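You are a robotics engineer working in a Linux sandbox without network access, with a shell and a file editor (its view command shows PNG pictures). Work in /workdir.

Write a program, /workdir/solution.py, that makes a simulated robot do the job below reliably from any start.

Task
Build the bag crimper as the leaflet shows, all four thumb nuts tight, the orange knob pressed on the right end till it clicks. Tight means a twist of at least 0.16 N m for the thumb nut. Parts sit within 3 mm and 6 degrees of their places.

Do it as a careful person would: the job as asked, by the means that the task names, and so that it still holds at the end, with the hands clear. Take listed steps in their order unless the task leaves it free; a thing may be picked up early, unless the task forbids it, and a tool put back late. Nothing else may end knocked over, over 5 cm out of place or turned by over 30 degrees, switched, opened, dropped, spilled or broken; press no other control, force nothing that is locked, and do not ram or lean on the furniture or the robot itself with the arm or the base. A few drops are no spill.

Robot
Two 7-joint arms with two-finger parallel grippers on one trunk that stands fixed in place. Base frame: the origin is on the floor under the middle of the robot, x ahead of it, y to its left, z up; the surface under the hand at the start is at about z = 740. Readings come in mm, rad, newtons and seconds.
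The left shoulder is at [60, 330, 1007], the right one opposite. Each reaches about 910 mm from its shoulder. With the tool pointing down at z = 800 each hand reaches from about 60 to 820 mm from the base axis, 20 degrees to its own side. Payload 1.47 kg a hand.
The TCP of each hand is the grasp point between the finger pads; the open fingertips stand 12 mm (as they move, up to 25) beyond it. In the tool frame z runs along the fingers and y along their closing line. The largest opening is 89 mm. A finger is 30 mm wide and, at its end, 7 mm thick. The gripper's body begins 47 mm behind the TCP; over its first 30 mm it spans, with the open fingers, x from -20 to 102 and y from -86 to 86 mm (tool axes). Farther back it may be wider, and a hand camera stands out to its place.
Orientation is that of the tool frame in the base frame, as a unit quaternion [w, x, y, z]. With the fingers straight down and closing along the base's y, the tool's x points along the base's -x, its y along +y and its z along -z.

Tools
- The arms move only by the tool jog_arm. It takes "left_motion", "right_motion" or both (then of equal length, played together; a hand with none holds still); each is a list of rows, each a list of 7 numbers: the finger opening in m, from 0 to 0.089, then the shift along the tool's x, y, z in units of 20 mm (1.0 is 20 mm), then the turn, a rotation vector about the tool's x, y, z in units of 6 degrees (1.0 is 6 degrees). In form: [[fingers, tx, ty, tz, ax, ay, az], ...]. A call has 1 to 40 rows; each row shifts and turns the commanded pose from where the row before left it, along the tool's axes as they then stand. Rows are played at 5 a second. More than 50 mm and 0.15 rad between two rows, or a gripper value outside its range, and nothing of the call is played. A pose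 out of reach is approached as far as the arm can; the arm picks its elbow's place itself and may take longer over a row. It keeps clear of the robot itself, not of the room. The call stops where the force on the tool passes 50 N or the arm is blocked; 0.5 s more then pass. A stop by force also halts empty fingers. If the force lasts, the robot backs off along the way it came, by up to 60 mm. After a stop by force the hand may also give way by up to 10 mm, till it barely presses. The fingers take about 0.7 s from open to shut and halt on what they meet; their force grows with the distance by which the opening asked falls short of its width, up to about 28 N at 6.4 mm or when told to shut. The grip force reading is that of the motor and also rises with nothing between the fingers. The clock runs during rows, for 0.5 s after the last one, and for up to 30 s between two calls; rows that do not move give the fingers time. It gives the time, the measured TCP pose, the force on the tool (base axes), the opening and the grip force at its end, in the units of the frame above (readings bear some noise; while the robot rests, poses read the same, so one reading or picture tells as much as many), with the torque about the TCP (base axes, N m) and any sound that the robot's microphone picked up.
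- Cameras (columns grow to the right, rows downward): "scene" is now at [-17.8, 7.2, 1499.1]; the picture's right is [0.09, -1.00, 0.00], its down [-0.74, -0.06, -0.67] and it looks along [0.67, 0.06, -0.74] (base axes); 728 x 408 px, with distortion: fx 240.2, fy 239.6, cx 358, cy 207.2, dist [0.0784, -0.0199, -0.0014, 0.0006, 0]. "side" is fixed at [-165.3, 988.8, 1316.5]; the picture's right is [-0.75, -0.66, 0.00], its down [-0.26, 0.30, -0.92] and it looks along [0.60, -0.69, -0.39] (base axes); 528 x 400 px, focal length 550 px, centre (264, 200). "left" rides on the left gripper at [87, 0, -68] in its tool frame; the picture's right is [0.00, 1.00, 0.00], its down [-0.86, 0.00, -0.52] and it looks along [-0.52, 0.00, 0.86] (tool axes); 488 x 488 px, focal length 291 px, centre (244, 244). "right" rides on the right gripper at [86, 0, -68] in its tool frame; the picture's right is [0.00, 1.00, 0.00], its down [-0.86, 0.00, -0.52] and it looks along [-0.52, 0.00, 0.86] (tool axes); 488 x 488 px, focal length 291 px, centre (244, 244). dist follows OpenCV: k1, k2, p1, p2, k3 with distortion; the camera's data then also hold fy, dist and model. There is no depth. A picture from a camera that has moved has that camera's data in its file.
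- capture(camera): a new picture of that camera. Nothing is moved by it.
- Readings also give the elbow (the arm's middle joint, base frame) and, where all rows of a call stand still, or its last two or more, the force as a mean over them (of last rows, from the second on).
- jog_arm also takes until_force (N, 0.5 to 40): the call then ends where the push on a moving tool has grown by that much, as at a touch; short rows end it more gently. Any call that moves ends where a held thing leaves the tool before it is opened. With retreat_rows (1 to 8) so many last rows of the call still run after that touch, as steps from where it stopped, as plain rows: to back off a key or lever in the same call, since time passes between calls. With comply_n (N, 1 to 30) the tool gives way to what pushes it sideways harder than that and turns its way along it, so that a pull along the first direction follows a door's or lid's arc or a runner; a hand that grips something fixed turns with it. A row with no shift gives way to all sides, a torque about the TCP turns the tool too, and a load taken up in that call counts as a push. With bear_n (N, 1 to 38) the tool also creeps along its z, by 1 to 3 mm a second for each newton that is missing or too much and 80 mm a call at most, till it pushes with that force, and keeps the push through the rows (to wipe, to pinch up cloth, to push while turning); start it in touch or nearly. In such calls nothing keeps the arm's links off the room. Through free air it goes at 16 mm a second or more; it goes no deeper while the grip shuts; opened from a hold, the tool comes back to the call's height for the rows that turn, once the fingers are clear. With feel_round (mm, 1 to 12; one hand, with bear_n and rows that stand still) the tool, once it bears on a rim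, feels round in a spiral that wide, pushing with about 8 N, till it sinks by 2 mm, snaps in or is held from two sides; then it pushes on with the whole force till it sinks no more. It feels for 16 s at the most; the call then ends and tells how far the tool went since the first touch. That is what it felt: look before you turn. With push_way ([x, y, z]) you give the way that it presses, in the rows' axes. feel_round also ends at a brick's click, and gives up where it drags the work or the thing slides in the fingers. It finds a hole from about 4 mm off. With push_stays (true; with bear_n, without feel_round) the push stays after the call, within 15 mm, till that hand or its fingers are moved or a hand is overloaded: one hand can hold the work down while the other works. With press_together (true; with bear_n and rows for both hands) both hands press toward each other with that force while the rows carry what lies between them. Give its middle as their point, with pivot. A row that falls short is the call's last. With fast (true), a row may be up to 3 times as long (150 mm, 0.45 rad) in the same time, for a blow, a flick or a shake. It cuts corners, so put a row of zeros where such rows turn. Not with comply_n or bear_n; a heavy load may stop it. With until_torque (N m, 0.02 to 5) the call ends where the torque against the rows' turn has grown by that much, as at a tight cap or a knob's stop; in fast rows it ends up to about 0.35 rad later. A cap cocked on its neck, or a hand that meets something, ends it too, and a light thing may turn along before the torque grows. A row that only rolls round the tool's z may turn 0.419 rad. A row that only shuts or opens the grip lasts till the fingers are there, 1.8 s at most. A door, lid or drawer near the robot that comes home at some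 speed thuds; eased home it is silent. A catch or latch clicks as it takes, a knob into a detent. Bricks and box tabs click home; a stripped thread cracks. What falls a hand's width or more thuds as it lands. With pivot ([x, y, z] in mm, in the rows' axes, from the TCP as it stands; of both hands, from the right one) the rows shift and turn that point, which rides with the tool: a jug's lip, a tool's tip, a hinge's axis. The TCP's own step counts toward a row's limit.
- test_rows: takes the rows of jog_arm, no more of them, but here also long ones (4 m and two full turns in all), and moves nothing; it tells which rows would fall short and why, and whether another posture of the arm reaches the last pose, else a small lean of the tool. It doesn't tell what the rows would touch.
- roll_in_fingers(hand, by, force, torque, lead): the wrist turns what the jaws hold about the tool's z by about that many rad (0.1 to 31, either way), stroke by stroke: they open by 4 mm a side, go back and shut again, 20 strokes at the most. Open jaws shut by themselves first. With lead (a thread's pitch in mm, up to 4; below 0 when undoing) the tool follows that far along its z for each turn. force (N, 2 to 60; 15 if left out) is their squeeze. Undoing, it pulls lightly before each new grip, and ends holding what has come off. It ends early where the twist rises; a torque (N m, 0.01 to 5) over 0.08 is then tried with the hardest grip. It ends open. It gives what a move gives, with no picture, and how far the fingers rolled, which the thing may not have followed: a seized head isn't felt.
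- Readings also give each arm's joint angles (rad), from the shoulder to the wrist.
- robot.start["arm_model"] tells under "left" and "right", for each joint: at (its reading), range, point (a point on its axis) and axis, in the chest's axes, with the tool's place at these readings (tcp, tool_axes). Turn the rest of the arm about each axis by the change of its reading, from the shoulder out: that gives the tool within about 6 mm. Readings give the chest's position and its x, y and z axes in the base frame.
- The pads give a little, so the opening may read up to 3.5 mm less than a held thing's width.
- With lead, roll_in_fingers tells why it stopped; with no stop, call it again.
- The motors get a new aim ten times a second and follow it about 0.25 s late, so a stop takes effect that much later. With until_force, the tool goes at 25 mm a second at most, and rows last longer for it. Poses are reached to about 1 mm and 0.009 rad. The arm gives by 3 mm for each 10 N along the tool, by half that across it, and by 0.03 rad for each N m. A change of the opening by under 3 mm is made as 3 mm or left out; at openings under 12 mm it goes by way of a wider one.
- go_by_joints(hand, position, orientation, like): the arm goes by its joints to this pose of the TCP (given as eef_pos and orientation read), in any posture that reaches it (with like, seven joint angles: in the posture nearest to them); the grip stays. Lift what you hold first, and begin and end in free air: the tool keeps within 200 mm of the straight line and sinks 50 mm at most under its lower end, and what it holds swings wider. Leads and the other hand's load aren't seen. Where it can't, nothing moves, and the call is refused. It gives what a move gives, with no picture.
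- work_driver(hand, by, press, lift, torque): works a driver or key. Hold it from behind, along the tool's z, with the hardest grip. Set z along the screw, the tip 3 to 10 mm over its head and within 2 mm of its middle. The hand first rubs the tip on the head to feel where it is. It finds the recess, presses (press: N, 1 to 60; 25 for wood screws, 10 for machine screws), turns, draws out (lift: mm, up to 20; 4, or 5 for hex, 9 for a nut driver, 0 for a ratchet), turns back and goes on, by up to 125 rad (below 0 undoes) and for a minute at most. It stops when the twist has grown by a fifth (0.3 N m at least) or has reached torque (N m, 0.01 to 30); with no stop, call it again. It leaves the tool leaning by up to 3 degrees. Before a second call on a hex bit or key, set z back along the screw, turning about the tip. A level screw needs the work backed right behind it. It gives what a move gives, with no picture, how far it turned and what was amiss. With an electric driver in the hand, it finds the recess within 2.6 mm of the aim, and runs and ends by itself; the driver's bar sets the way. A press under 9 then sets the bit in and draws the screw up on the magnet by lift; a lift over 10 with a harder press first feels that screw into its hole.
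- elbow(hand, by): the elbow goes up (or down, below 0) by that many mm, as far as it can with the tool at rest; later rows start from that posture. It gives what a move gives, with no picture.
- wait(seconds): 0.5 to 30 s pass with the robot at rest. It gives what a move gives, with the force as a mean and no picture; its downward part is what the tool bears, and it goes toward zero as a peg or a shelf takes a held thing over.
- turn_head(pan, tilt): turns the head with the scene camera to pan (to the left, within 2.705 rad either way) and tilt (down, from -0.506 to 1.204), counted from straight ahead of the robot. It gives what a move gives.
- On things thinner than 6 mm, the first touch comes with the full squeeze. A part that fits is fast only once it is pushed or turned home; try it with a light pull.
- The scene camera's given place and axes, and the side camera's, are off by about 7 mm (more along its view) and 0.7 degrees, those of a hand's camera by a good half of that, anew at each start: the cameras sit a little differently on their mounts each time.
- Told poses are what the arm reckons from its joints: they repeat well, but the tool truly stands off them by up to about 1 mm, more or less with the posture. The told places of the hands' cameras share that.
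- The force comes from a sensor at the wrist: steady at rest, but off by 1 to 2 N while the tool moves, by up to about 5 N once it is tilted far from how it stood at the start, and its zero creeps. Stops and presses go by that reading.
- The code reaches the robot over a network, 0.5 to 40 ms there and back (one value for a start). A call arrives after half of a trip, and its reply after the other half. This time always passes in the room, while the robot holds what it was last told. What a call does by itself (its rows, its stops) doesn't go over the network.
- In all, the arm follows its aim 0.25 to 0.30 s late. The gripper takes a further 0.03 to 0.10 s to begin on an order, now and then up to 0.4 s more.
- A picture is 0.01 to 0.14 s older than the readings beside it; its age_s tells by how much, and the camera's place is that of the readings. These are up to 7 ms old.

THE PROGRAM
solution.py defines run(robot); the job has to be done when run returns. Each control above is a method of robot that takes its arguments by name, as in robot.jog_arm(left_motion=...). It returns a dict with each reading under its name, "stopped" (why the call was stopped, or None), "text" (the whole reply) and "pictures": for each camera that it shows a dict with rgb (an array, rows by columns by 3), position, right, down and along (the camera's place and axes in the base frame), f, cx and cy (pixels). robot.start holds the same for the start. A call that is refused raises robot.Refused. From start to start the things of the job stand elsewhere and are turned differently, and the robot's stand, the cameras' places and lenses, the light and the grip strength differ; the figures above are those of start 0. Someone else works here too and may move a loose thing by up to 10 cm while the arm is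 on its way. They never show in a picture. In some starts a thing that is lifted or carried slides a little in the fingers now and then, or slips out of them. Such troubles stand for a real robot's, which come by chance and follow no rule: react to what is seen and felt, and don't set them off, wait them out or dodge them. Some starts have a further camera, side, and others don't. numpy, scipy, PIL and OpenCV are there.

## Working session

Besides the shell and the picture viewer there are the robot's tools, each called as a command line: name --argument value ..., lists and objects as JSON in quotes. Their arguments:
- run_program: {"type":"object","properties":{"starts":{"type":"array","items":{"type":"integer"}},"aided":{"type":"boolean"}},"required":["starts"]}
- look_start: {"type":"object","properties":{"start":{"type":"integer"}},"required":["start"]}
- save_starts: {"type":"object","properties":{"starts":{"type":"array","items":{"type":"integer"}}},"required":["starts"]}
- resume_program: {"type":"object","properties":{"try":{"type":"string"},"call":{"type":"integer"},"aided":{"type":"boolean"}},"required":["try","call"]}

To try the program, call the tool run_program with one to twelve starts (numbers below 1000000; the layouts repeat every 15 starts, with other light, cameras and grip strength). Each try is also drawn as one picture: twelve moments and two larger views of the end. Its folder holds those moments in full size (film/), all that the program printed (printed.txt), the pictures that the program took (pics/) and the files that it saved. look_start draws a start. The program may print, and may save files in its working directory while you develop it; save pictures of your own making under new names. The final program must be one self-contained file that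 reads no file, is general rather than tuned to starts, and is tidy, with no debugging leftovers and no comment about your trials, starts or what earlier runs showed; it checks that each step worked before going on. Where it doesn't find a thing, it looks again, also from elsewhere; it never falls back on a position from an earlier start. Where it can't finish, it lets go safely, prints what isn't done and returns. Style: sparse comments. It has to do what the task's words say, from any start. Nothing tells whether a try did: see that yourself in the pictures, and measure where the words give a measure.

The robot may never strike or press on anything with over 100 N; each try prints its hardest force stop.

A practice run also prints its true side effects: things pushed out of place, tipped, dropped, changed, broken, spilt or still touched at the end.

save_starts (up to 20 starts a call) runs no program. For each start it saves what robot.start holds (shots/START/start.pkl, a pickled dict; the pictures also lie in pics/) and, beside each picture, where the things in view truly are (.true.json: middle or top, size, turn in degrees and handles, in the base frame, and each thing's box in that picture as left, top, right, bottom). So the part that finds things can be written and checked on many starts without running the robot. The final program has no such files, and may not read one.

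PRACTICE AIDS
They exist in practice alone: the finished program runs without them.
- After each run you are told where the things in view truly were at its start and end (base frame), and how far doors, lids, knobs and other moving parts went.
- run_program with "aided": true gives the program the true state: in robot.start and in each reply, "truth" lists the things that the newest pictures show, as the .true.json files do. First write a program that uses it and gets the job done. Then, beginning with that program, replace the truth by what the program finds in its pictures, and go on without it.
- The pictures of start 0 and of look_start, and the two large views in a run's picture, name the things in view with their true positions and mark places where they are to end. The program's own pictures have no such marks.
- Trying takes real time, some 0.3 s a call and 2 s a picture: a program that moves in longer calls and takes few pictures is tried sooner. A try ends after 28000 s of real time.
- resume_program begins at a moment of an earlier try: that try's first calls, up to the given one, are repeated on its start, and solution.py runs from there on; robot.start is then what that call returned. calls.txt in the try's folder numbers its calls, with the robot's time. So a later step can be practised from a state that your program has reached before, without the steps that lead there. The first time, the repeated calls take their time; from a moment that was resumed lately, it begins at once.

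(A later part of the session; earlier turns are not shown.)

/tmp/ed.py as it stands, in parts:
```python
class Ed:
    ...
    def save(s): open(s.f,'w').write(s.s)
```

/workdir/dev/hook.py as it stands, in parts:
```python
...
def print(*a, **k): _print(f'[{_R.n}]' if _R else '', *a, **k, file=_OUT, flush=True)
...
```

run_program --starts '[63,64,65,66,67,68,69]'

```text
start 63: the program ran to its end; ended at 1068 s after 525 calls; force stops 0; side effects: none; picture: runs/025_start63/film.png
truly, at the start (base frame, mm): crimper base middle [663.0, -195.0, 810.0], turned -100.0 degrees; feed block middle [400.0, -325.0, 762.0], turned -19.0 degrees; lower bearing middle [741.0, -11.0, 755.0], turned 156.0 degrees; lower bearing middle [415.0, 79.0, 755.0], turned -113.0 degrees; double bearing middle [563.0, 346.0, 755.0], turned 99.0 degrees; double bearing middle [670.0, 292.0, 755.0], turned -157.0 degrees; bearing cover middle [362.0, 209.0, 749.0], turned -86.0 degrees; bearing cover middle [776.0, 197.0, 749.0], turned 171.0 degrees; long axle roller middle [615.0, -360.0, 764.0], turned -90.0 degrees; pink roller middle [627.0, -422.0, 764.0], turned -90.0 degrees; spring sleeve middle [539.0, 187.0, 750.0], turned -168.0 degrees; spring sleeve middle [422.0, 17.0, 750.0], turned -95.0 degrees; spring sleeve middle [736.0, 93.0, 750.0], turned -104.0 degrees; spring sleeve middle [384.0, 170.0, 750.0], turned 174.0 degrees; crimper bridge middle [731.0, -568.0, 747.0], turned -101.0 degrees; thumb nut middle [634.0, 124.0, 748.0], turned -63.0 degrees
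truly, at the end (base frame, mm): crimper base middle [539.0, -28.0, 810.0], turned -110.0 degrees; feed block middle [518.0, -20.0, 780.0], turned 70.0 degrees; lower bearing middle [589.0, 45.0, 773.0], turned 70.0 degrees; lower bearing middle [530.0, -116.0, 773.0], turned -110.0 degrees; double bearing middle [589.0, 45.0, 803.0], turned 70.0 degrees; double bearing middle [530.0, -116.0, 803.0], turned -110.0 degrees; bearing cover middle [589.0, 45.0, 827.0], turned -110.0 degrees; bearing cover middle [530.0, -116.0, 827.0], turned -110.0 degrees; long axle roller middle [556.0, -45.0, 787.0], turned -20.0 degrees; pink roller middle [559.0, -36.0, 817.0], turned -20.0 degrees; spring sleeve middle [557.0, -125.0, 846.0], turned 173.0 degrees; spring sleeve middle [563.0, 54.0, 846.0], turned -88.0 degrees; spring sleeve middle [504.0, -106.0, 846.0], turned -120.0 degrees; spring sleeve middle [615.0, 35.0, 846.0], turned 169.0 degrees; crimper bridge middle [559.0, -36.0, 863.0], turned 70.0 degrees; thumb nut middle [557.0, -125.0, 879.0], turned 0.0 degrees
the bearing cover is not between the pads
the bridge slipped out
The crimper is built.

start 64: the program ran to its end; ended at 1034 s after 539 calls; force stops 0; side effects: none; picture: runs/025_start64/film.png
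truly, at the start (base frame, mm): crimper base middle [699.0, -116.0, 810.0], turned -96.0 degrees; feed block middle [509.0, -224.0, 762.0], turned -122.0 degrees; lower bearing middle [442.0, 319.0, 755.0], turned 53.0 degrees; lower bearing middle [914.0, 173.0, 755.0], turned -3.0 degrees; double bearing middle [666.0, 356.0, 755.0], turned 70.0 degrees; double bearing middle [704.0, 74.0, 755.0], turned -128.0 degrees; bearing cover middle [611.0, 140.0, 749.0], turned 159.0 degrees; bearing cover middle [783.0, 56.0, 749.0], turned 33.0 degrees; long axle roller middle [703.0, -296.0, 764.0], turned -89.0 degrees; pink roller middle [716.0, -357.0, 764.0], turned -89.0 degrees; spring sleeve middle [427.0, -49.0, 750.0], turned -179.0 degrees; spring sleeve middle [510.0, 343.0, 750.0], turned 86.0 degrees; spring sleeve middle [756.0, 197.0, 750.0], turned 131.0 degrees; spring sleeve middle [534.0, 11.0, 750.0], turned -122.0 degrees; crimper bridge middle [709.0, -580.0, 747.0], turned 53.0 degrees; thumb nut middle [606.0, 247.0, 748.0], turned 118.0 degrees
truly, at the end (base frame, mm): crimper base middle [537.0, 9.0, 810.0], turned -75.0 degrees; feed block middle [515.0, 4.0, 780.0], turned -75.0 degrees; lower bearing middle [537.0, 98.0, 773.0], turned 105.0 degrees; lower bearing middle [581.0, -67.0, 773.0], turned -75.0 degrees; double bearing middle [537.0, 98.0, 803.0], turned 105.0 degrees; double bearing middle [581.0, -67.0, 803.0], turned -75.0 degrees; bearing cover middle [537.0, 98.0, 827.0], turned 105.0 degrees; bearing cover middle [581.0, -67.0, 827.0], turned 105.0 degrees; long axle roller middle [561.0, 6.0, 787.0], turned 15.0 degrees; pink roller middle [559.0, 15.0, 817.0], turned 15.0 degrees; spring sleeve middle [607.0,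 -61.0, 846.0], turned 166.0 degrees; spring sleeve middle [563.0, 105.0, 846.0], turned 57.0 degrees; spring sleeve middle [554.0, -75.0, 846.0], turned 108.0 degrees; spring sleeve middle [509.0, 90.0, 846.0], turned -137.0 degrees; crimper bridge middle [558.0, 15.0, 863.0], turned 105.0 degrees; thumb nut middle [563.0, 104.0, 879.0], turned -175.0 degrees
the bearing cover is not between the pads
The crimper is built.

start 65: the program ran to its end; ended at 988 s after 528 calls; force stops 0; side effects: none; picture: runs/025_start65/film.png
truly, at the start (base frame, mm): crimper base middle [689.0, -55.0, 810.0], turned -92.0 degrees; feed block middle [545.0, -44.0, 762.0], turned 71.0 degrees; lower bearing middle [682.0, 179.0, 755.0], turned -159.0 degrees; lower bearing middle [580.0, 138.0, 755.0], turned 102.0 degrees; double bearing middle [431.0, -70.0, 755.0], turned -80.0 degrees; double bearing middle [789.0, 491.0, 755.0], turned -76.0 degrees; bearing cover middle [563.0, 258.0, 749.0], turned -171.0 degrees; bearing cover middle [719.0, 423.0, 749.0], turned 179.0 degrees; long axle roller middle [670.0, -230.0, 764.0], turned -88.0 degrees; pink roller middle [684.0, -292.0, 764.0], turned -88.0 degrees; spring sleeve middle [366.0, 400.0, 750.0], turned 79.0 degrees; spring sleeve middle [747.0, 227.0, 750.0], turned -38.0 degrees; spring sleeve middle [599.0, 498.0, 750.0], turned 50.0 degrees; spring sleeve middle [644.0, 251.0, 750.0], turned 41.0 degrees; crimper bridge middle [903.0, -373.0, 747.0], turned 19.0 degrees; thumb nut middle [711.0, 330.0, 748.0], turned 55.0 degrees
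truly, at the end (base frame, mm): crimper base middle [519.0, -23.0, 810.0], turned -106.0 degrees; feed block middle [497.0, -18.0, 780.0], turned 74.0 degrees; lower bearing middle [516.0, -112.0, 773.0], turned -106.0 degrees; lower bearing middle [564.0, 52.0, 773.0], turned 74.0 degrees; double bearing middle [564.0, 52.0, 803.0], turned -106.0 degrees; double bearing middle [516.0, -112.0, 803.0], turned -106.0 degrees; bearing cover middle [564.0, 52.0, 827.0], turned -106.0 degrees; bearing cover middle [516.0, -112.0, 827.0], turned 74.0 degrees; long axle roller middle [538.0, -39.0, 787.0], turned -16.0 degrees; pink roller middle [540.0, -31.0, 817.0], turned -16.0 degrees; spring sleeve middle [591.0, 45.0, 846.0], turned 36.0 degrees; spring sleeve middle [490.0, -104.0, 846.0], turned -68.0 degrees; spring sleeve middle [537.0, 60.0, 846.0], turned 2.0 degrees; spring sleeve middle [544.0, -119.0, 846.0], turned 10.0 degrees; crimper bridge middle [540.0, -29.0, 863.0], turned 74.0 degrees; thumb nut middle [537.0, 60.0, 879.0], turned 100.0 degrees
The crimper is built.

start 66: the program ran to its end; ended at 1067 s after 550 calls; force stops 0; side effects: none; picture: runs/025_start66/film.png
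truly, at the start (base frame, mm): crimper base middle [682.0, -126.0, 810.0], turned -91.0 degrees; feed block middle [531.0, -157.0, 762.0], turned 100.0 degrees; lower bearing middle [562.0, 20.0, 755.0], turned 148.0 degrees; lower bearing middle [697.0, 156.0, 755.0], turned -14.0 degrees; double bearing middle [708.0, 51.0, 755.0], turned 50.0 degrees; double bearing middle [610.0, 106.0, 755.0], turned -80.0 degrees; bearing cover middle [589.0, 410.0, 749.0], turned 172.0 degrees; bearing cover middle [373.0, 255.0, 749.0], turned 114.0 degrees; long axle roller middle [610.0, -305.0, 764.0], turned -80.0 degrees; pink roller middle [632.0, -364.0, 764.0], turned -80.0 degrees; spring sleeve middle [470.0, 227.0, 750.0], turned -75.0 degrees; spring sleeve middle [636.0, 29.0, 750.0], turned 114.0 degrees; spring sleeve middle [501.0, -22.0, 750.0], turned -17.0 degrees; spring sleeve middle [552.0, 203.0, 750.0], turned 6.0 degrees; crimper bridge middle [655.0, -530.0, 747.0], turned -106.0 degrees; thumb nut middle [569.0, 255.0, 748.0], turned -97.0 degrees
truly, at the end (base frame, mm): crimper base middle [474.0, -57.0, 810.0], turned -81.0 degrees; feed block middle [453.0, -61.0, 780.0], turned 99.0 degrees; lower bearing middle [483.0, 31.0, 773.0], turned 99.0 degrees; lower bearing middle [510.0, -137.0, 773.0], turned 99.0 degrees; double bearing middle [510.0, -138.0, 803.0], turned 99.0 degrees; double bearing middle [483.0, 31.0, 803.0], turned -81.0 degrees; bearing cover middle [483.0, 31.0, 827.0], turned 99.0 degrees; bearing cover middle [510.0, -138.0, 827.0], turned 99.0 degrees; long axle roller middle [498.0, -63.0, 787.0], turned 9.0 degrees; pink roller middle [496.0, -54.0, 817.0], turned 9.0 degrees; spring sleeve middle [510.0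, 35.0, 846.0], turned -102.0 degrees; spring sleeve middle [537.0, -133.0, 846.0], turned 77.0 degrees; spring sleeve middle [482.0, -142.0, 846.0], turned 8.0 degrees; spring sleeve middle [455.0, 27.0, 846.0], turned -14.0 degrees; crimper bridge middle [496.0, -54.0, 863.0], turned 99.0 degrees; thumb nut middle [510.0, 35.0, 879.0], turned -38.0 degrees
the bearing cover slipped out
the thumb nut slipped out
The crimper is built.

start 67: the program ran to its end; ended at 966 s after 510 calls; force stops 0; side effects: none; picture: runs/025_start67/film.png
truly, at the start (base frame, mm): crimper base middle [513.0, -125.0, 810.0], turned 1.0 degrees; feed block middle [438.0, -320.0, 762.0], turned 71.0 degrees; lower bearing middle [516.0, 34.0, 755.0], turned 17.0 degrees; lower bearing middle [683.0, -147.0, 755.0], turned -43.0 degrees; double bearing middle [595.0, 19.0, 755.0], turned -15.0 degrees; double bearing middle [647.0, 408.0, 755.0], turned 117.0 degrees; bearing cover middle [683.0, 76.0, 749.0], turned -133.0 degrees; bearing cover middle [518.0, 114.0, 749.0], turned 74.0 degrees; long axle roller middle [614.0, -288.0, 764.0], turned -69.0 degrees; pink roller middle [648.0, -341.0, 764.0], turned -69.0 degrees; spring sleeve middle [839.0, 84.0, 750.0], turned 111.0 degrees; spring sleeve middle [360.0, 168.0, 750.0], turned -54.0 degrees; spring sleeve middle [755.0, 179.0, 750.0], turned -143.0 degrees; spring sleeve middle [493.0, 277.0, 750.0], turned 173.0 degrees; crimper bridge middle [778.0, -500.0, 747.0], turned -149.0 degrees; thumb nut middle [589.0, 206.0, 748.0], turned 58.0 degrees
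truly, at the end (base frame, mm): crimper base middle [421.0, -68.0, 810.0], turned -77.0 degrees; feed block middle [400.0, -73.0, 780.0], turned 103.0 degrees; lower bearing middle [462.0, -145.0, 773.0], turned 103.0 degrees; lower bearing middle [424.0, 21.0, 773.0], turned -77.0 degrees; double bearing middle [462.0, -146.0, 803.0], turned -77.0 degrees; double bearing middle [424.0, 21.0, 803.0], turned 103.0 degrees; bearing cover middle [462.0, -146.0, 827.0], turned -77.0 degrees; bearing cover middle [424.0, 21.0, 827.0], turned 103.0 degrees; long axle roller middle [445.0, -72.0, 787.0], turned 13.0 degrees; pink roller middle [443.0, -64.0, 817.0], turned 13.0 degrees; spring sleeve middle [435.0, -152.0, 846.0], turned 96.0 degrees; spring sleeve middle [451.0, 27.0, 846.0], turned -52.0 degrees; spring sleeve middle [490.0, -139.0, 846.0], turned -177.0 degrees; spring sleeve middle [396.0, 14.0, 846.0], turned 125.0 degrees; crimper bridge middle [443.0, -63.0, 863.0], turned -77.0 degrees; thumb nut middle [451.0, 26.0, 879.0], turned 123.0 degrees
the spring sleeve is not between the pads
The crimper is built.

start 68: the program ran to its end; ended at 1005 s after 556 calls; force stops 0; side effects: none; picture: runs/025_start68/film.png
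truly, at the start (base frame, mm): crimper base middle [694.0, -91.0, 810.0], turned -89.0 degrees; feed block middle [712.0, 146.0, 762.0], turned -89.0 degrees; lower bearing middle [577.0, 67.0, 755.0], turned 69.0 degrees; lower bearing middle [363.0, 207.0, 755.0], turned -87.0 degrees; double bearing middle [632.0, 245.0, 755.0], turned 160.0 degrees; double bearing middle [516.0, 409.0, 755.0], turned -86.0 degrees; bearing cover middle [860.0, 291.0, 749.0], turned 97.0 degrees; bearing cover middle [503.0, 136.0, 749.0], turned 178.0 degrees; long axle roller middle [671.0, -264.0, 764.0], turned -78.0 degrees; pink roller middle [696.0, -322.0, 764.0], turned -78.0 degrees; spring sleeve middle [821.0, 183.0, 750.0], turned -119.0 degrees; spring sleeve middle [797.0, 329.0, 750.0], turned 83.0 degrees; spring sleeve middle [500.0, 337.0, 750.0], turned -11.0 degrees; spring sleeve middle [695.0, 422.0, 750.0], turned -58.0 degrees; crimper bridge middle [763.0, -489.0, 747.0], turned -168.0 degrees; thumb nut middle [740.0, 304.0, 748.0], turned -94.0 degrees
truly, at the end (base frame, mm): crimper base middle [500.0, -49.0, 810.0], turned -84.0 degrees; feed block middle [478.0, -51.0, 780.0], turned -84.0 degrees; lower bearing middle [530.0, -131.0, 773.0], turned 96.0 degrees; lower bearing middle [513.0, 39.0, 773.0], turned -84.0 degrees; double bearing middle [531.0, -132.0, 803.0], turned 96.0 degrees; double bearing middle [513.0, 39.0, 803.0], turned -84.0 degrees; bearing cover middle [531.0, -132.0, 827.0], turned 96.0 degrees; bearing cover middle [513.0, 39.0, 827.0], turned 96.0 degrees; long axle roller middle [523.0, -57.0, 787.0], turned 6.0 degrees; pink roller middle [522.0, -48.0, 817.0], turned 6.0 degrees; spring sleeve middle [502.0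, -135.0, 846.0], turned -150.0 degrees; spring sleeve middle [559.0, -129.0, 846.0], turned 58.0 degrees; spring sleeve middle [541.0, 41.0, 846.0], turned -37.0 degrees; spring sleeve middle [485.0, 36.0, 846.0], turned -108.0 degrees; crimper bridge middle [521.0, -47.0, 863.0], turned -84.0 degrees; thumb nut middle [485.0, 35.0, 879.0], turned -62.0 degrees
the lower bearing slipped out
the knob slipped out
The crimper is built.

start 69: the program ran to its end; ended at 1067 s after 560 calls; force stops 0; side effects: none; picture: runs/025_start69/film.png
truly, at the start (base frame, mm): crimper base middle [626.0, -41.0, 810.0], turned -82.0 degrees; feed block middle [371.0, -272.0, 762.0], turned -11.0 degrees; lower bearing middle [428.0, -84.0, 755.0], turned -80.0 degrees; lower bearing middle [466.0, 106.0, 755.0], turned -124.0 degrees; double bearing middle [455.0, 295.0, 755.0], turned 176.0 degrees; double bearing middle [555.0, 132.0, 755.0], turned -175.0 degrees; bearing cover middle [538.0, 353.0, 749.0], turned 110.0 degrees; bearing cover middle [623.0, 426.0, 749.0], turned -172.0 degrees; long axle roller middle [636.0, -278.0, 764.0], turned -97.0 degrees; pink roller middle [640.0, -341.0, 764.0], turned -97.0 degrees; spring sleeve middle [448.0, 187.0, 750.0], turned 91.0 degrees; spring sleeve middle [410.0, -41.0, 750.0], turned 96.0 degrees; spring sleeve middle [492.0, 413.0, 750.0], turned 40.0 degrees; spring sleeve middle [733.0, 431.0, 750.0], turned -10.0 degrees; crimper bridge middle [834.0, -492.0, 747.0], turned 66.0 degrees; thumb nut middle [656.0, 147.0, 748.0], turned -119.0 degrees
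truly, at the end (base frame, mm): crimper base middle [452.0, -79.0, 810.0], turned -103.0 degrees; feed block middle [431.0, -75.0, 780.0], turned 77.0 degrees; lower bearing middle [494.0, -1.0, 773.0], turned -103.0 degrees; lower bearing middle [455.0, -167.0, 773.0], turned -103.0 degrees; double bearing middle [494.0, -1.0, 803.0], turned -103.0 degrees; double bearing middle [455.0, -167.0, 803.0], turned -103.0 degrees; bearing cover middle [494.0, -1.0, 827.0], turned 77.0 degrees; bearing cover middle [455.0, -167.0, 827.0], turned 77.0 degrees; long axle roller middle [472.0, -94.0, 787.0], turned -13.0 degrees; pink roller middle [474.0, -85.0, 817.0], turned -13.0 degrees; spring sleeve middle [521.0, -8.0, 846.0], turned 69.0 degrees; spring sleeve middle [466.0, 5.0, 846.0], turned 98.0 degrees; spring sleeve middle [482.0, -174.0, 846.0], turned -20.0 degrees; spring sleeve middle [427.0, -161.0, 846.0], turned -82.0 degrees; crimper bridge middle [474.0, -85.0, 863.0], turned 77.0 degrees; thumb nut middle [481.0, -174.0, 879.0], turned -71.0 degrees
the thumb nut slipped out
the thumb nut slipped out
the thumb nut could not be picked up
The crimper is built.
```

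```bash
cd /workdir; cmp solution.py final_1620.py && echo unchanged; ls runs/025_start63 runs/025_start63/film; wc runs/025_start63/calls.txt; tail -32 runs/025_start63/calls.txt | cut -c1-260; grep -n -E "def (tighten|screw|press_knob|fit_knob|.*knob.*|.*nut.*)\(" solution.py; python -c "
from PIL import Image
print(Image.open('runs/025_start63/film.png').size)"
```

```text
unchanged
runs/025_start63:
calls.txt
film
film.png
pics
printed.txt
solution.py

runs/025_start63/film:
00_0s.png
01_63s.png
02_86s.png
03_127s.png
04_193s.png
05_244s.png
06_342s.png
07_427s.png
08_609s.png
09_838s.png
10_931s.png
11_1068s.png
  525  2100 10777 runs/025_start63/calls.txt
494 1018.8 s go_by_joints
495 1018.8 s capture
496 1021.3 s jog_arm
497 1023.4 s jog_arm
498 1025.1 s jog_arm
499 1028.0 s jog_arm
500 1030.9 s go_by_joints
501 1034.2 s go_by_joints
502 1034.2 s capture
503 1035.3 s jog_arm
504 1037.3 s jog_arm
505 1038.2 s jog_arm
506 1041.2 s go_by_joints
507 1041.2 s capture
508 1043.5 s jog_arm
509 1043.5 s capture
510 1047.5 s jog_arm
511 1048.4 s jog_arm
512 1049.4 s jog_arm
513 1050.3 s jog_arm
514 1051.3 s jog_arm
515 1052.0 s jog_arm
516 1053.0 s jog_arm
517 1054.5 s jog_arm
518 1055.3 s jog_arm
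519 1056.2 s jog_arm
520 1058.8 s jog_arm
521 1059.7 s jog_arm
522 1061.5 s jog_arm
523 1061.5 s capture
524 1065.1 s go_by_joints
525 1067.9 s go_by_joints
1583:    def tighten(self, arm, pivot, idle):
(1280, 1000)
```

View /workdir/runs/024_start60/film.png

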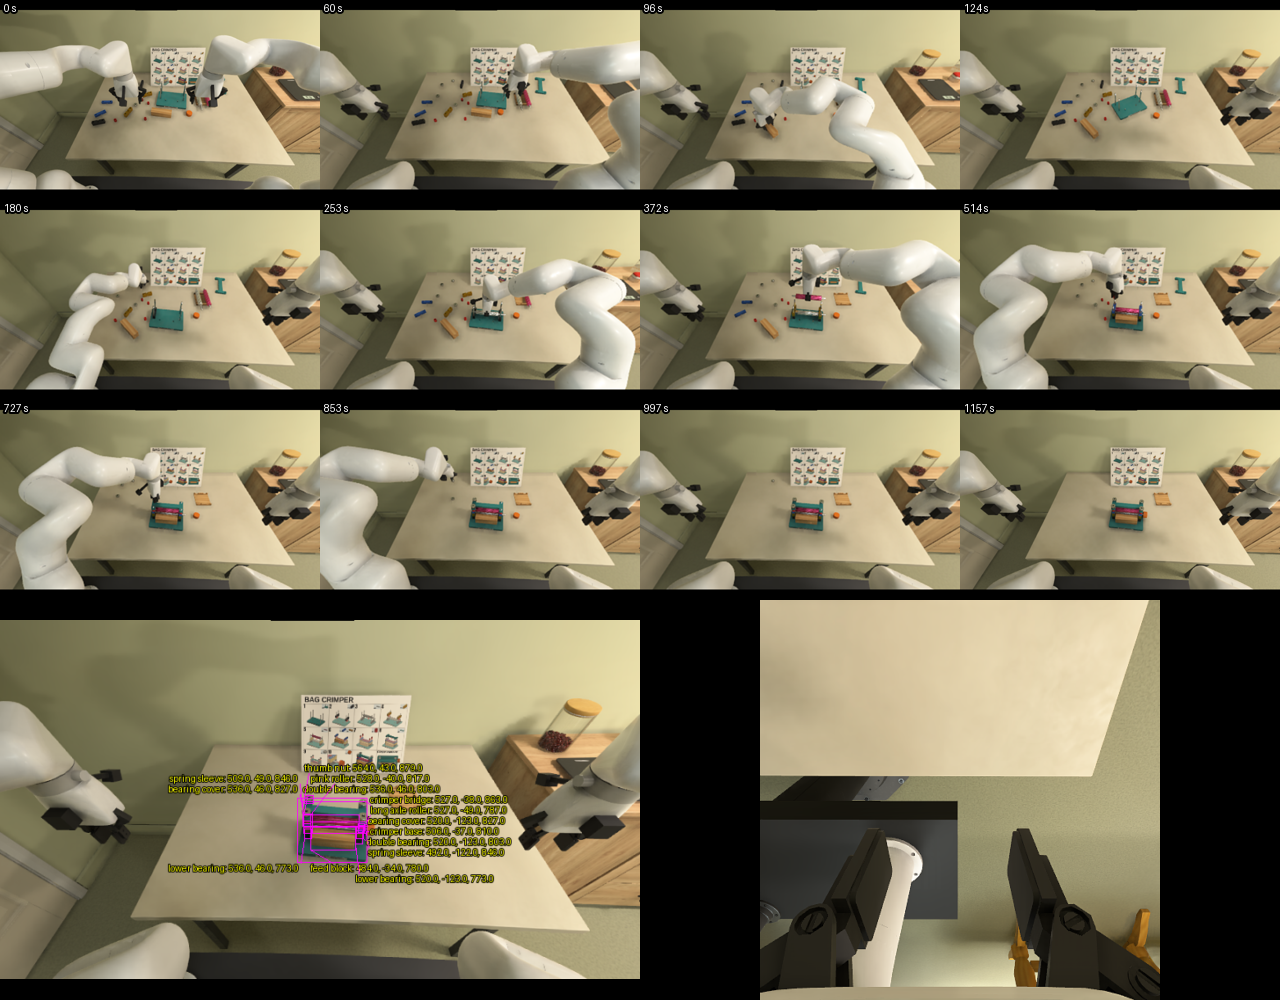

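```bash
cd /workdir && sed -n 1583,1690p solution.py; ls runs/025_start63/pics | grep png | tail -14; python - <<'E'
import glob
from PIL import Image, ImageDraw
ds=sorted(glob.glob('runs/02[45]_start6*'))
W=Image.new('RGB',(5*400,2*400))
for i,d in enumerate(ds):
    ps=sorted(glob.glob(d+'/pics/*.png'))
    im=Image.open(ps[-1]).convert('RGB'); im=im.resize((400,int(400*im.height/im.width)))
    ImageDraw.Draw(im).text((4,4),d[-7:]+' '+ps[-1].split('/')[-1],fill=(255,255,0))
    W.paste(im,(i%5*400,i//5*400))
W.save('last_pics.png')
W=Image.new('RGB',(5*400,2*330))
for i,d in enumerate(ds):
    p=sorted(glob.glob(d+'/film/*.png'))[-1]
    im=Image.open(p).convert('RGB'); w,h=im.size
    im=im.crop((int(w*.36),int(h*.33),int(w*.70),int(h*.83))).resize((400,330),Image.LANCZOS)
    ImageDraw.Draw(im).text((4,4),d[-7:],fill=(255,255,0))
    W.paste(im,(i%5*400,i//5*330))
W.save('last_film.png'); print(w,h)
E
```

```text
    def tighten(self, arm, pivot, idle):
        """Turns on by small steps. Tells whether the twist stayed over the mark twice running."""
        if arm.roll_left() < 1.2:
            idle = self.wind_back(arm, pivot)
        twists = [0]
        while len(twists) < 12 and (len(twists) < 4 or max(twists) > 0.08):
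            arm.play(arm.rolls(0.1, 0.06, pivot), pivot=pivot)
            twists.append(arm.twist - idle)
            if min(twists[-2:]) > TIGHT:
                return True
        return False

    def bridge(self):
        return next((thing for thing in self.placed.values() if thing.kind is BRIDGE), None)

    def hold_down(self, arm):
        """Takes hold of the bridge, so that the base stays put."""
        for _, tool, width in sorted(grips(self.bridge()), key=lambda g: g[0]):
            away = (tool[:3, 0] @ self.base.pose[:3, 0]) < -0.5
            if away and self.hand_fits(tool, width + 14, 2) and self.reaches(arm, tool, width):
                self.clasp(arm, tool, width + 14)
                arm.busy = True
                return
        raise Trouble('the base cannot be held')

    def press_on(self, arm, slot):
        self.hold_down(self.other(arm))
        before, _ = self.hover(arm, slot)
        aim, inward, arm.clicked = arm.adjusted(before), -self.base.pose[:3, 0], False

        def on_axle():
            return (arm.pose - before)[:3, 3] @ inward > 19
        arm.move(frame(inward * 26) @ aim, 2, via=aim, until_force=5)
        for _ in range(2):
            if not on_axle():
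                arm.play(arm.still(2), bear_n=10, feel_round=4, push_way=(inward @ arm.aim[:3, :3]).tolist())
        for _ in range(14):
            if on_axle() and not arm.clicked and norm(arm.force) < 36:
                arm.move(frame(inward * 4) @ arm.aim, 2.1)
        arm.move(arm.pose)
        if arm.clicked:
            arm.load = None
            arm.grip(2 * KNOB.half[0] + 16)
        for _ in range(2):
            arm.move(arm.adjusted(before), 6)
        if not arm.clicked:
            raise Trouble('the knob did not click')

    def release(self, arm):
        arm.busy = False
        self.let_go(arm, 5)

    def clear_base(self, slot):
        """Takes stray parts off the base, unless one has come to rest in this slot."""
        for _ in range(6):
            strays = [t for t in self.loose if swept(self.base_state(), footprint(t)).min() == 0]
            for thing in (t for t in strays if t.kind is slot.kind):
                pose = inv(self.base.pose) @ thing.pose
                if slot.kind is NUT and norm((pose - slot.pose)[:3, 3]) < 14:
                    self.loose.remove(thing)
                    self.offered = slot
                    return self.screw_further(slot)
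                if slot.kind not in (KNOB, *ROLLERS) and slot.holds(pose):
                    self.placed[slot] = thing
                    return self.loose.remove(thing)
            if not strays:
                return
            self.shift_aside(strays)
        raise Trouble('the base could not be cleared')

    def find_fallen(self, slot):
        self.search(slot.kind, lambda: slot.kind not in self.tumbled or self.missing(slot.kind) <= 0, rounds=1)

    def push_roller(self, slot):
        """Frees a bearing that rests on the end of the roller below it."""
        away = -np.sign(slot.pose[0, 3])
        for take in self.takes([t for t in self.placed.values() if t.kind in ROLLERS][-1:]):
            arm, opening = take.arm, take.width + 10
            if self.hand_fits(take.tool, opening, 1.5) and self.reaches(arm, take.tool, opening):
                self.clasp(arm, take.tool, opening)
                arm.move(frame(self.base.pose[:3, 0] * away * 2.5) @ arm.aim, 1)
                return self.release(arm)

    def verify(self, slot, views):
        """Looks till the part shows in its slot; it counts as loose or lost if it does not."""
        thing = self.placed[slot]
        for view in itertools.chain(views, self.looks_at(thing.at)):
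            self.check_base(view)
            match = self.along_slot(slot, view)
            if match.share > LIKELY:
                pose = long_end_ahead(match.pose, [view]) if slot.kind is DRIVE else match.pose
                if slot.holds(inv(self.base.pose) @ pose):
                    return
                thing = Thing(slot.kind, pose)
                if slot.kind in (DOUBLE, COVER) and thing.at[2] > self.placed[slot].at[2] + 5:
                    self.push_roller(slot)
        if self.placed.pop(slot) is not thing:
            self.loose.append(thing)
        raise Trouble(f'the {slot} does not sit right')

    def install(self, slot):
        self.slot, views = slot, []
        for step in (self.clear_base, self.screw_further, self.find_fallen, self.clear_base):
            if slot not in self.placed:
                step(slot)
        if slot not in self.placed:
            self.bring_base()
            arm = self.fetch(slot)
460_left.png
462_left.png
468_left.png
471_left.png
502_left.png
505_left.png
511_left.png
513_left.png
543_left.png
546_right.png
554_left.png
559_right.png
561_right.png
575_right.png
640 400
```

View /workdir/last_pics.png

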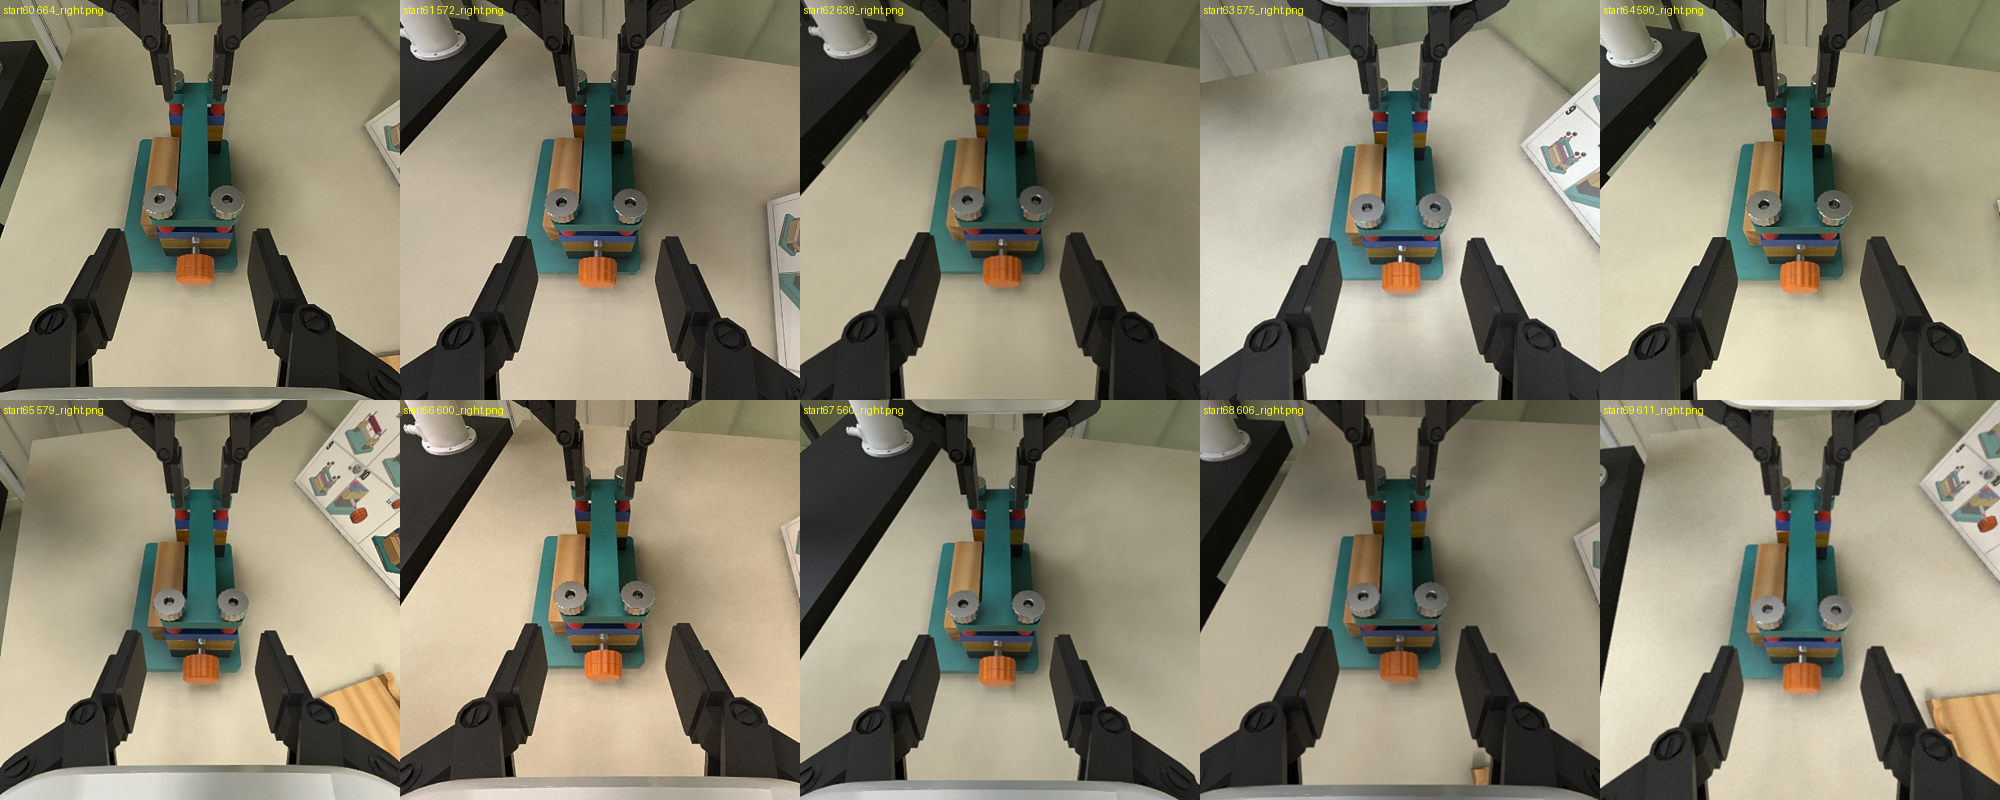

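View /workdir/last_film.png

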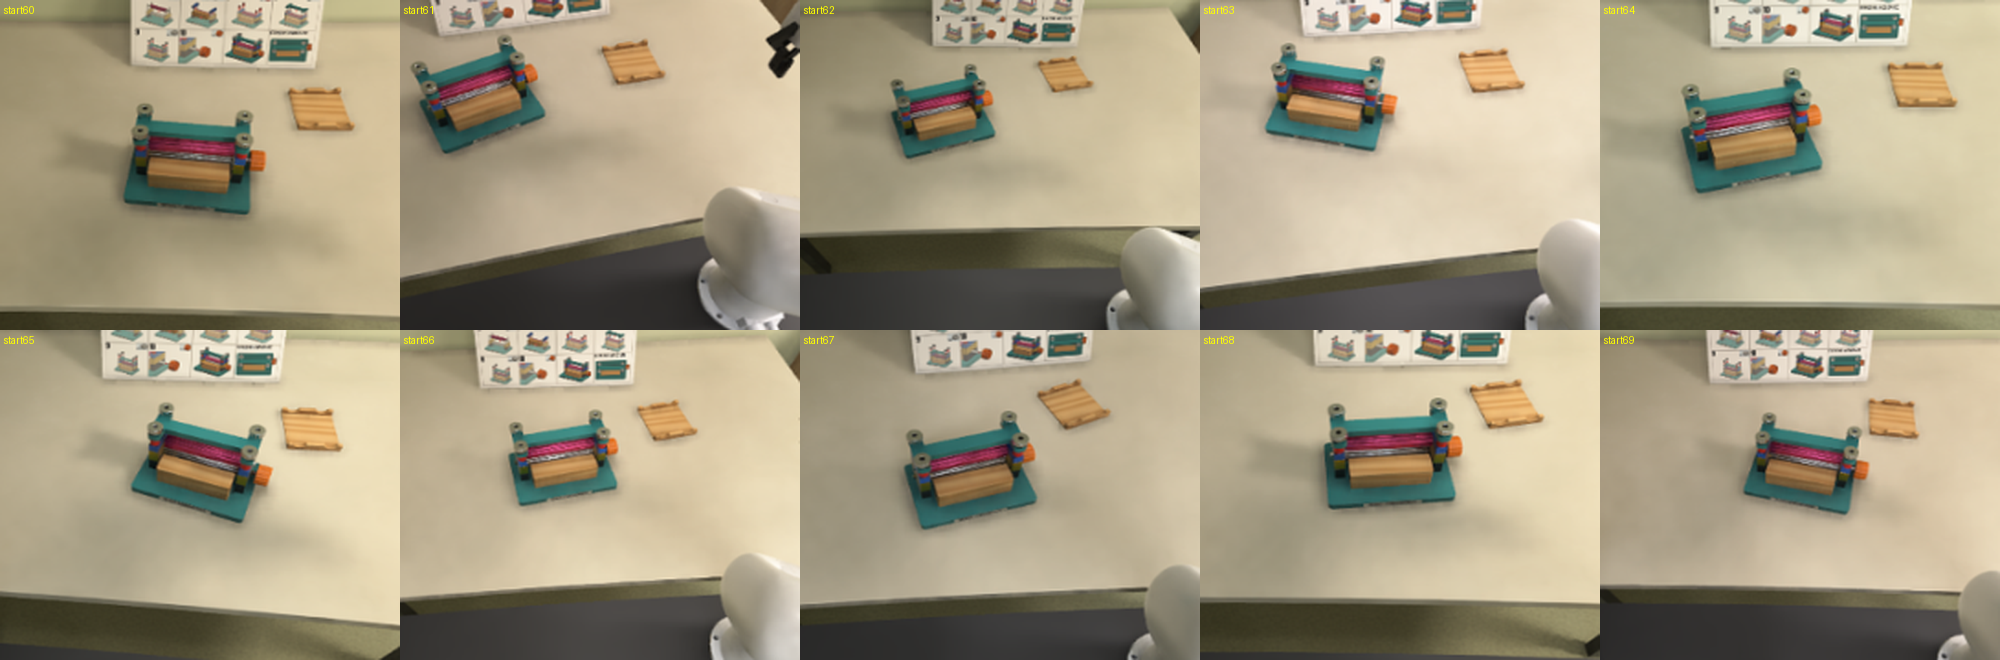

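```bash
cd /workdir; grep -n "TIGHT" solution.py | head -4; cat runs/02[45]_start6*/printed.txt | sed -E 's/^the .* (slipped out|is not between the pads|could not be picked up|did not come to rest on its stud)$/\1/' | sort | uniq -c; for d in runs/02[45]_start6*; do cmp -s $d/solution.py solution.py || echo differs $d; done
```

```text
853:PITCH, TIGHT = 1.25, 0.21
1591:            if min(twists[-2:]) > TIGHT:
     10 The crimper is built.
      1 could not be picked up
      1 did not come to rest on its stud
      4 is not between the pads
     11 slipped out
      1 the fingers met something at the knob
```

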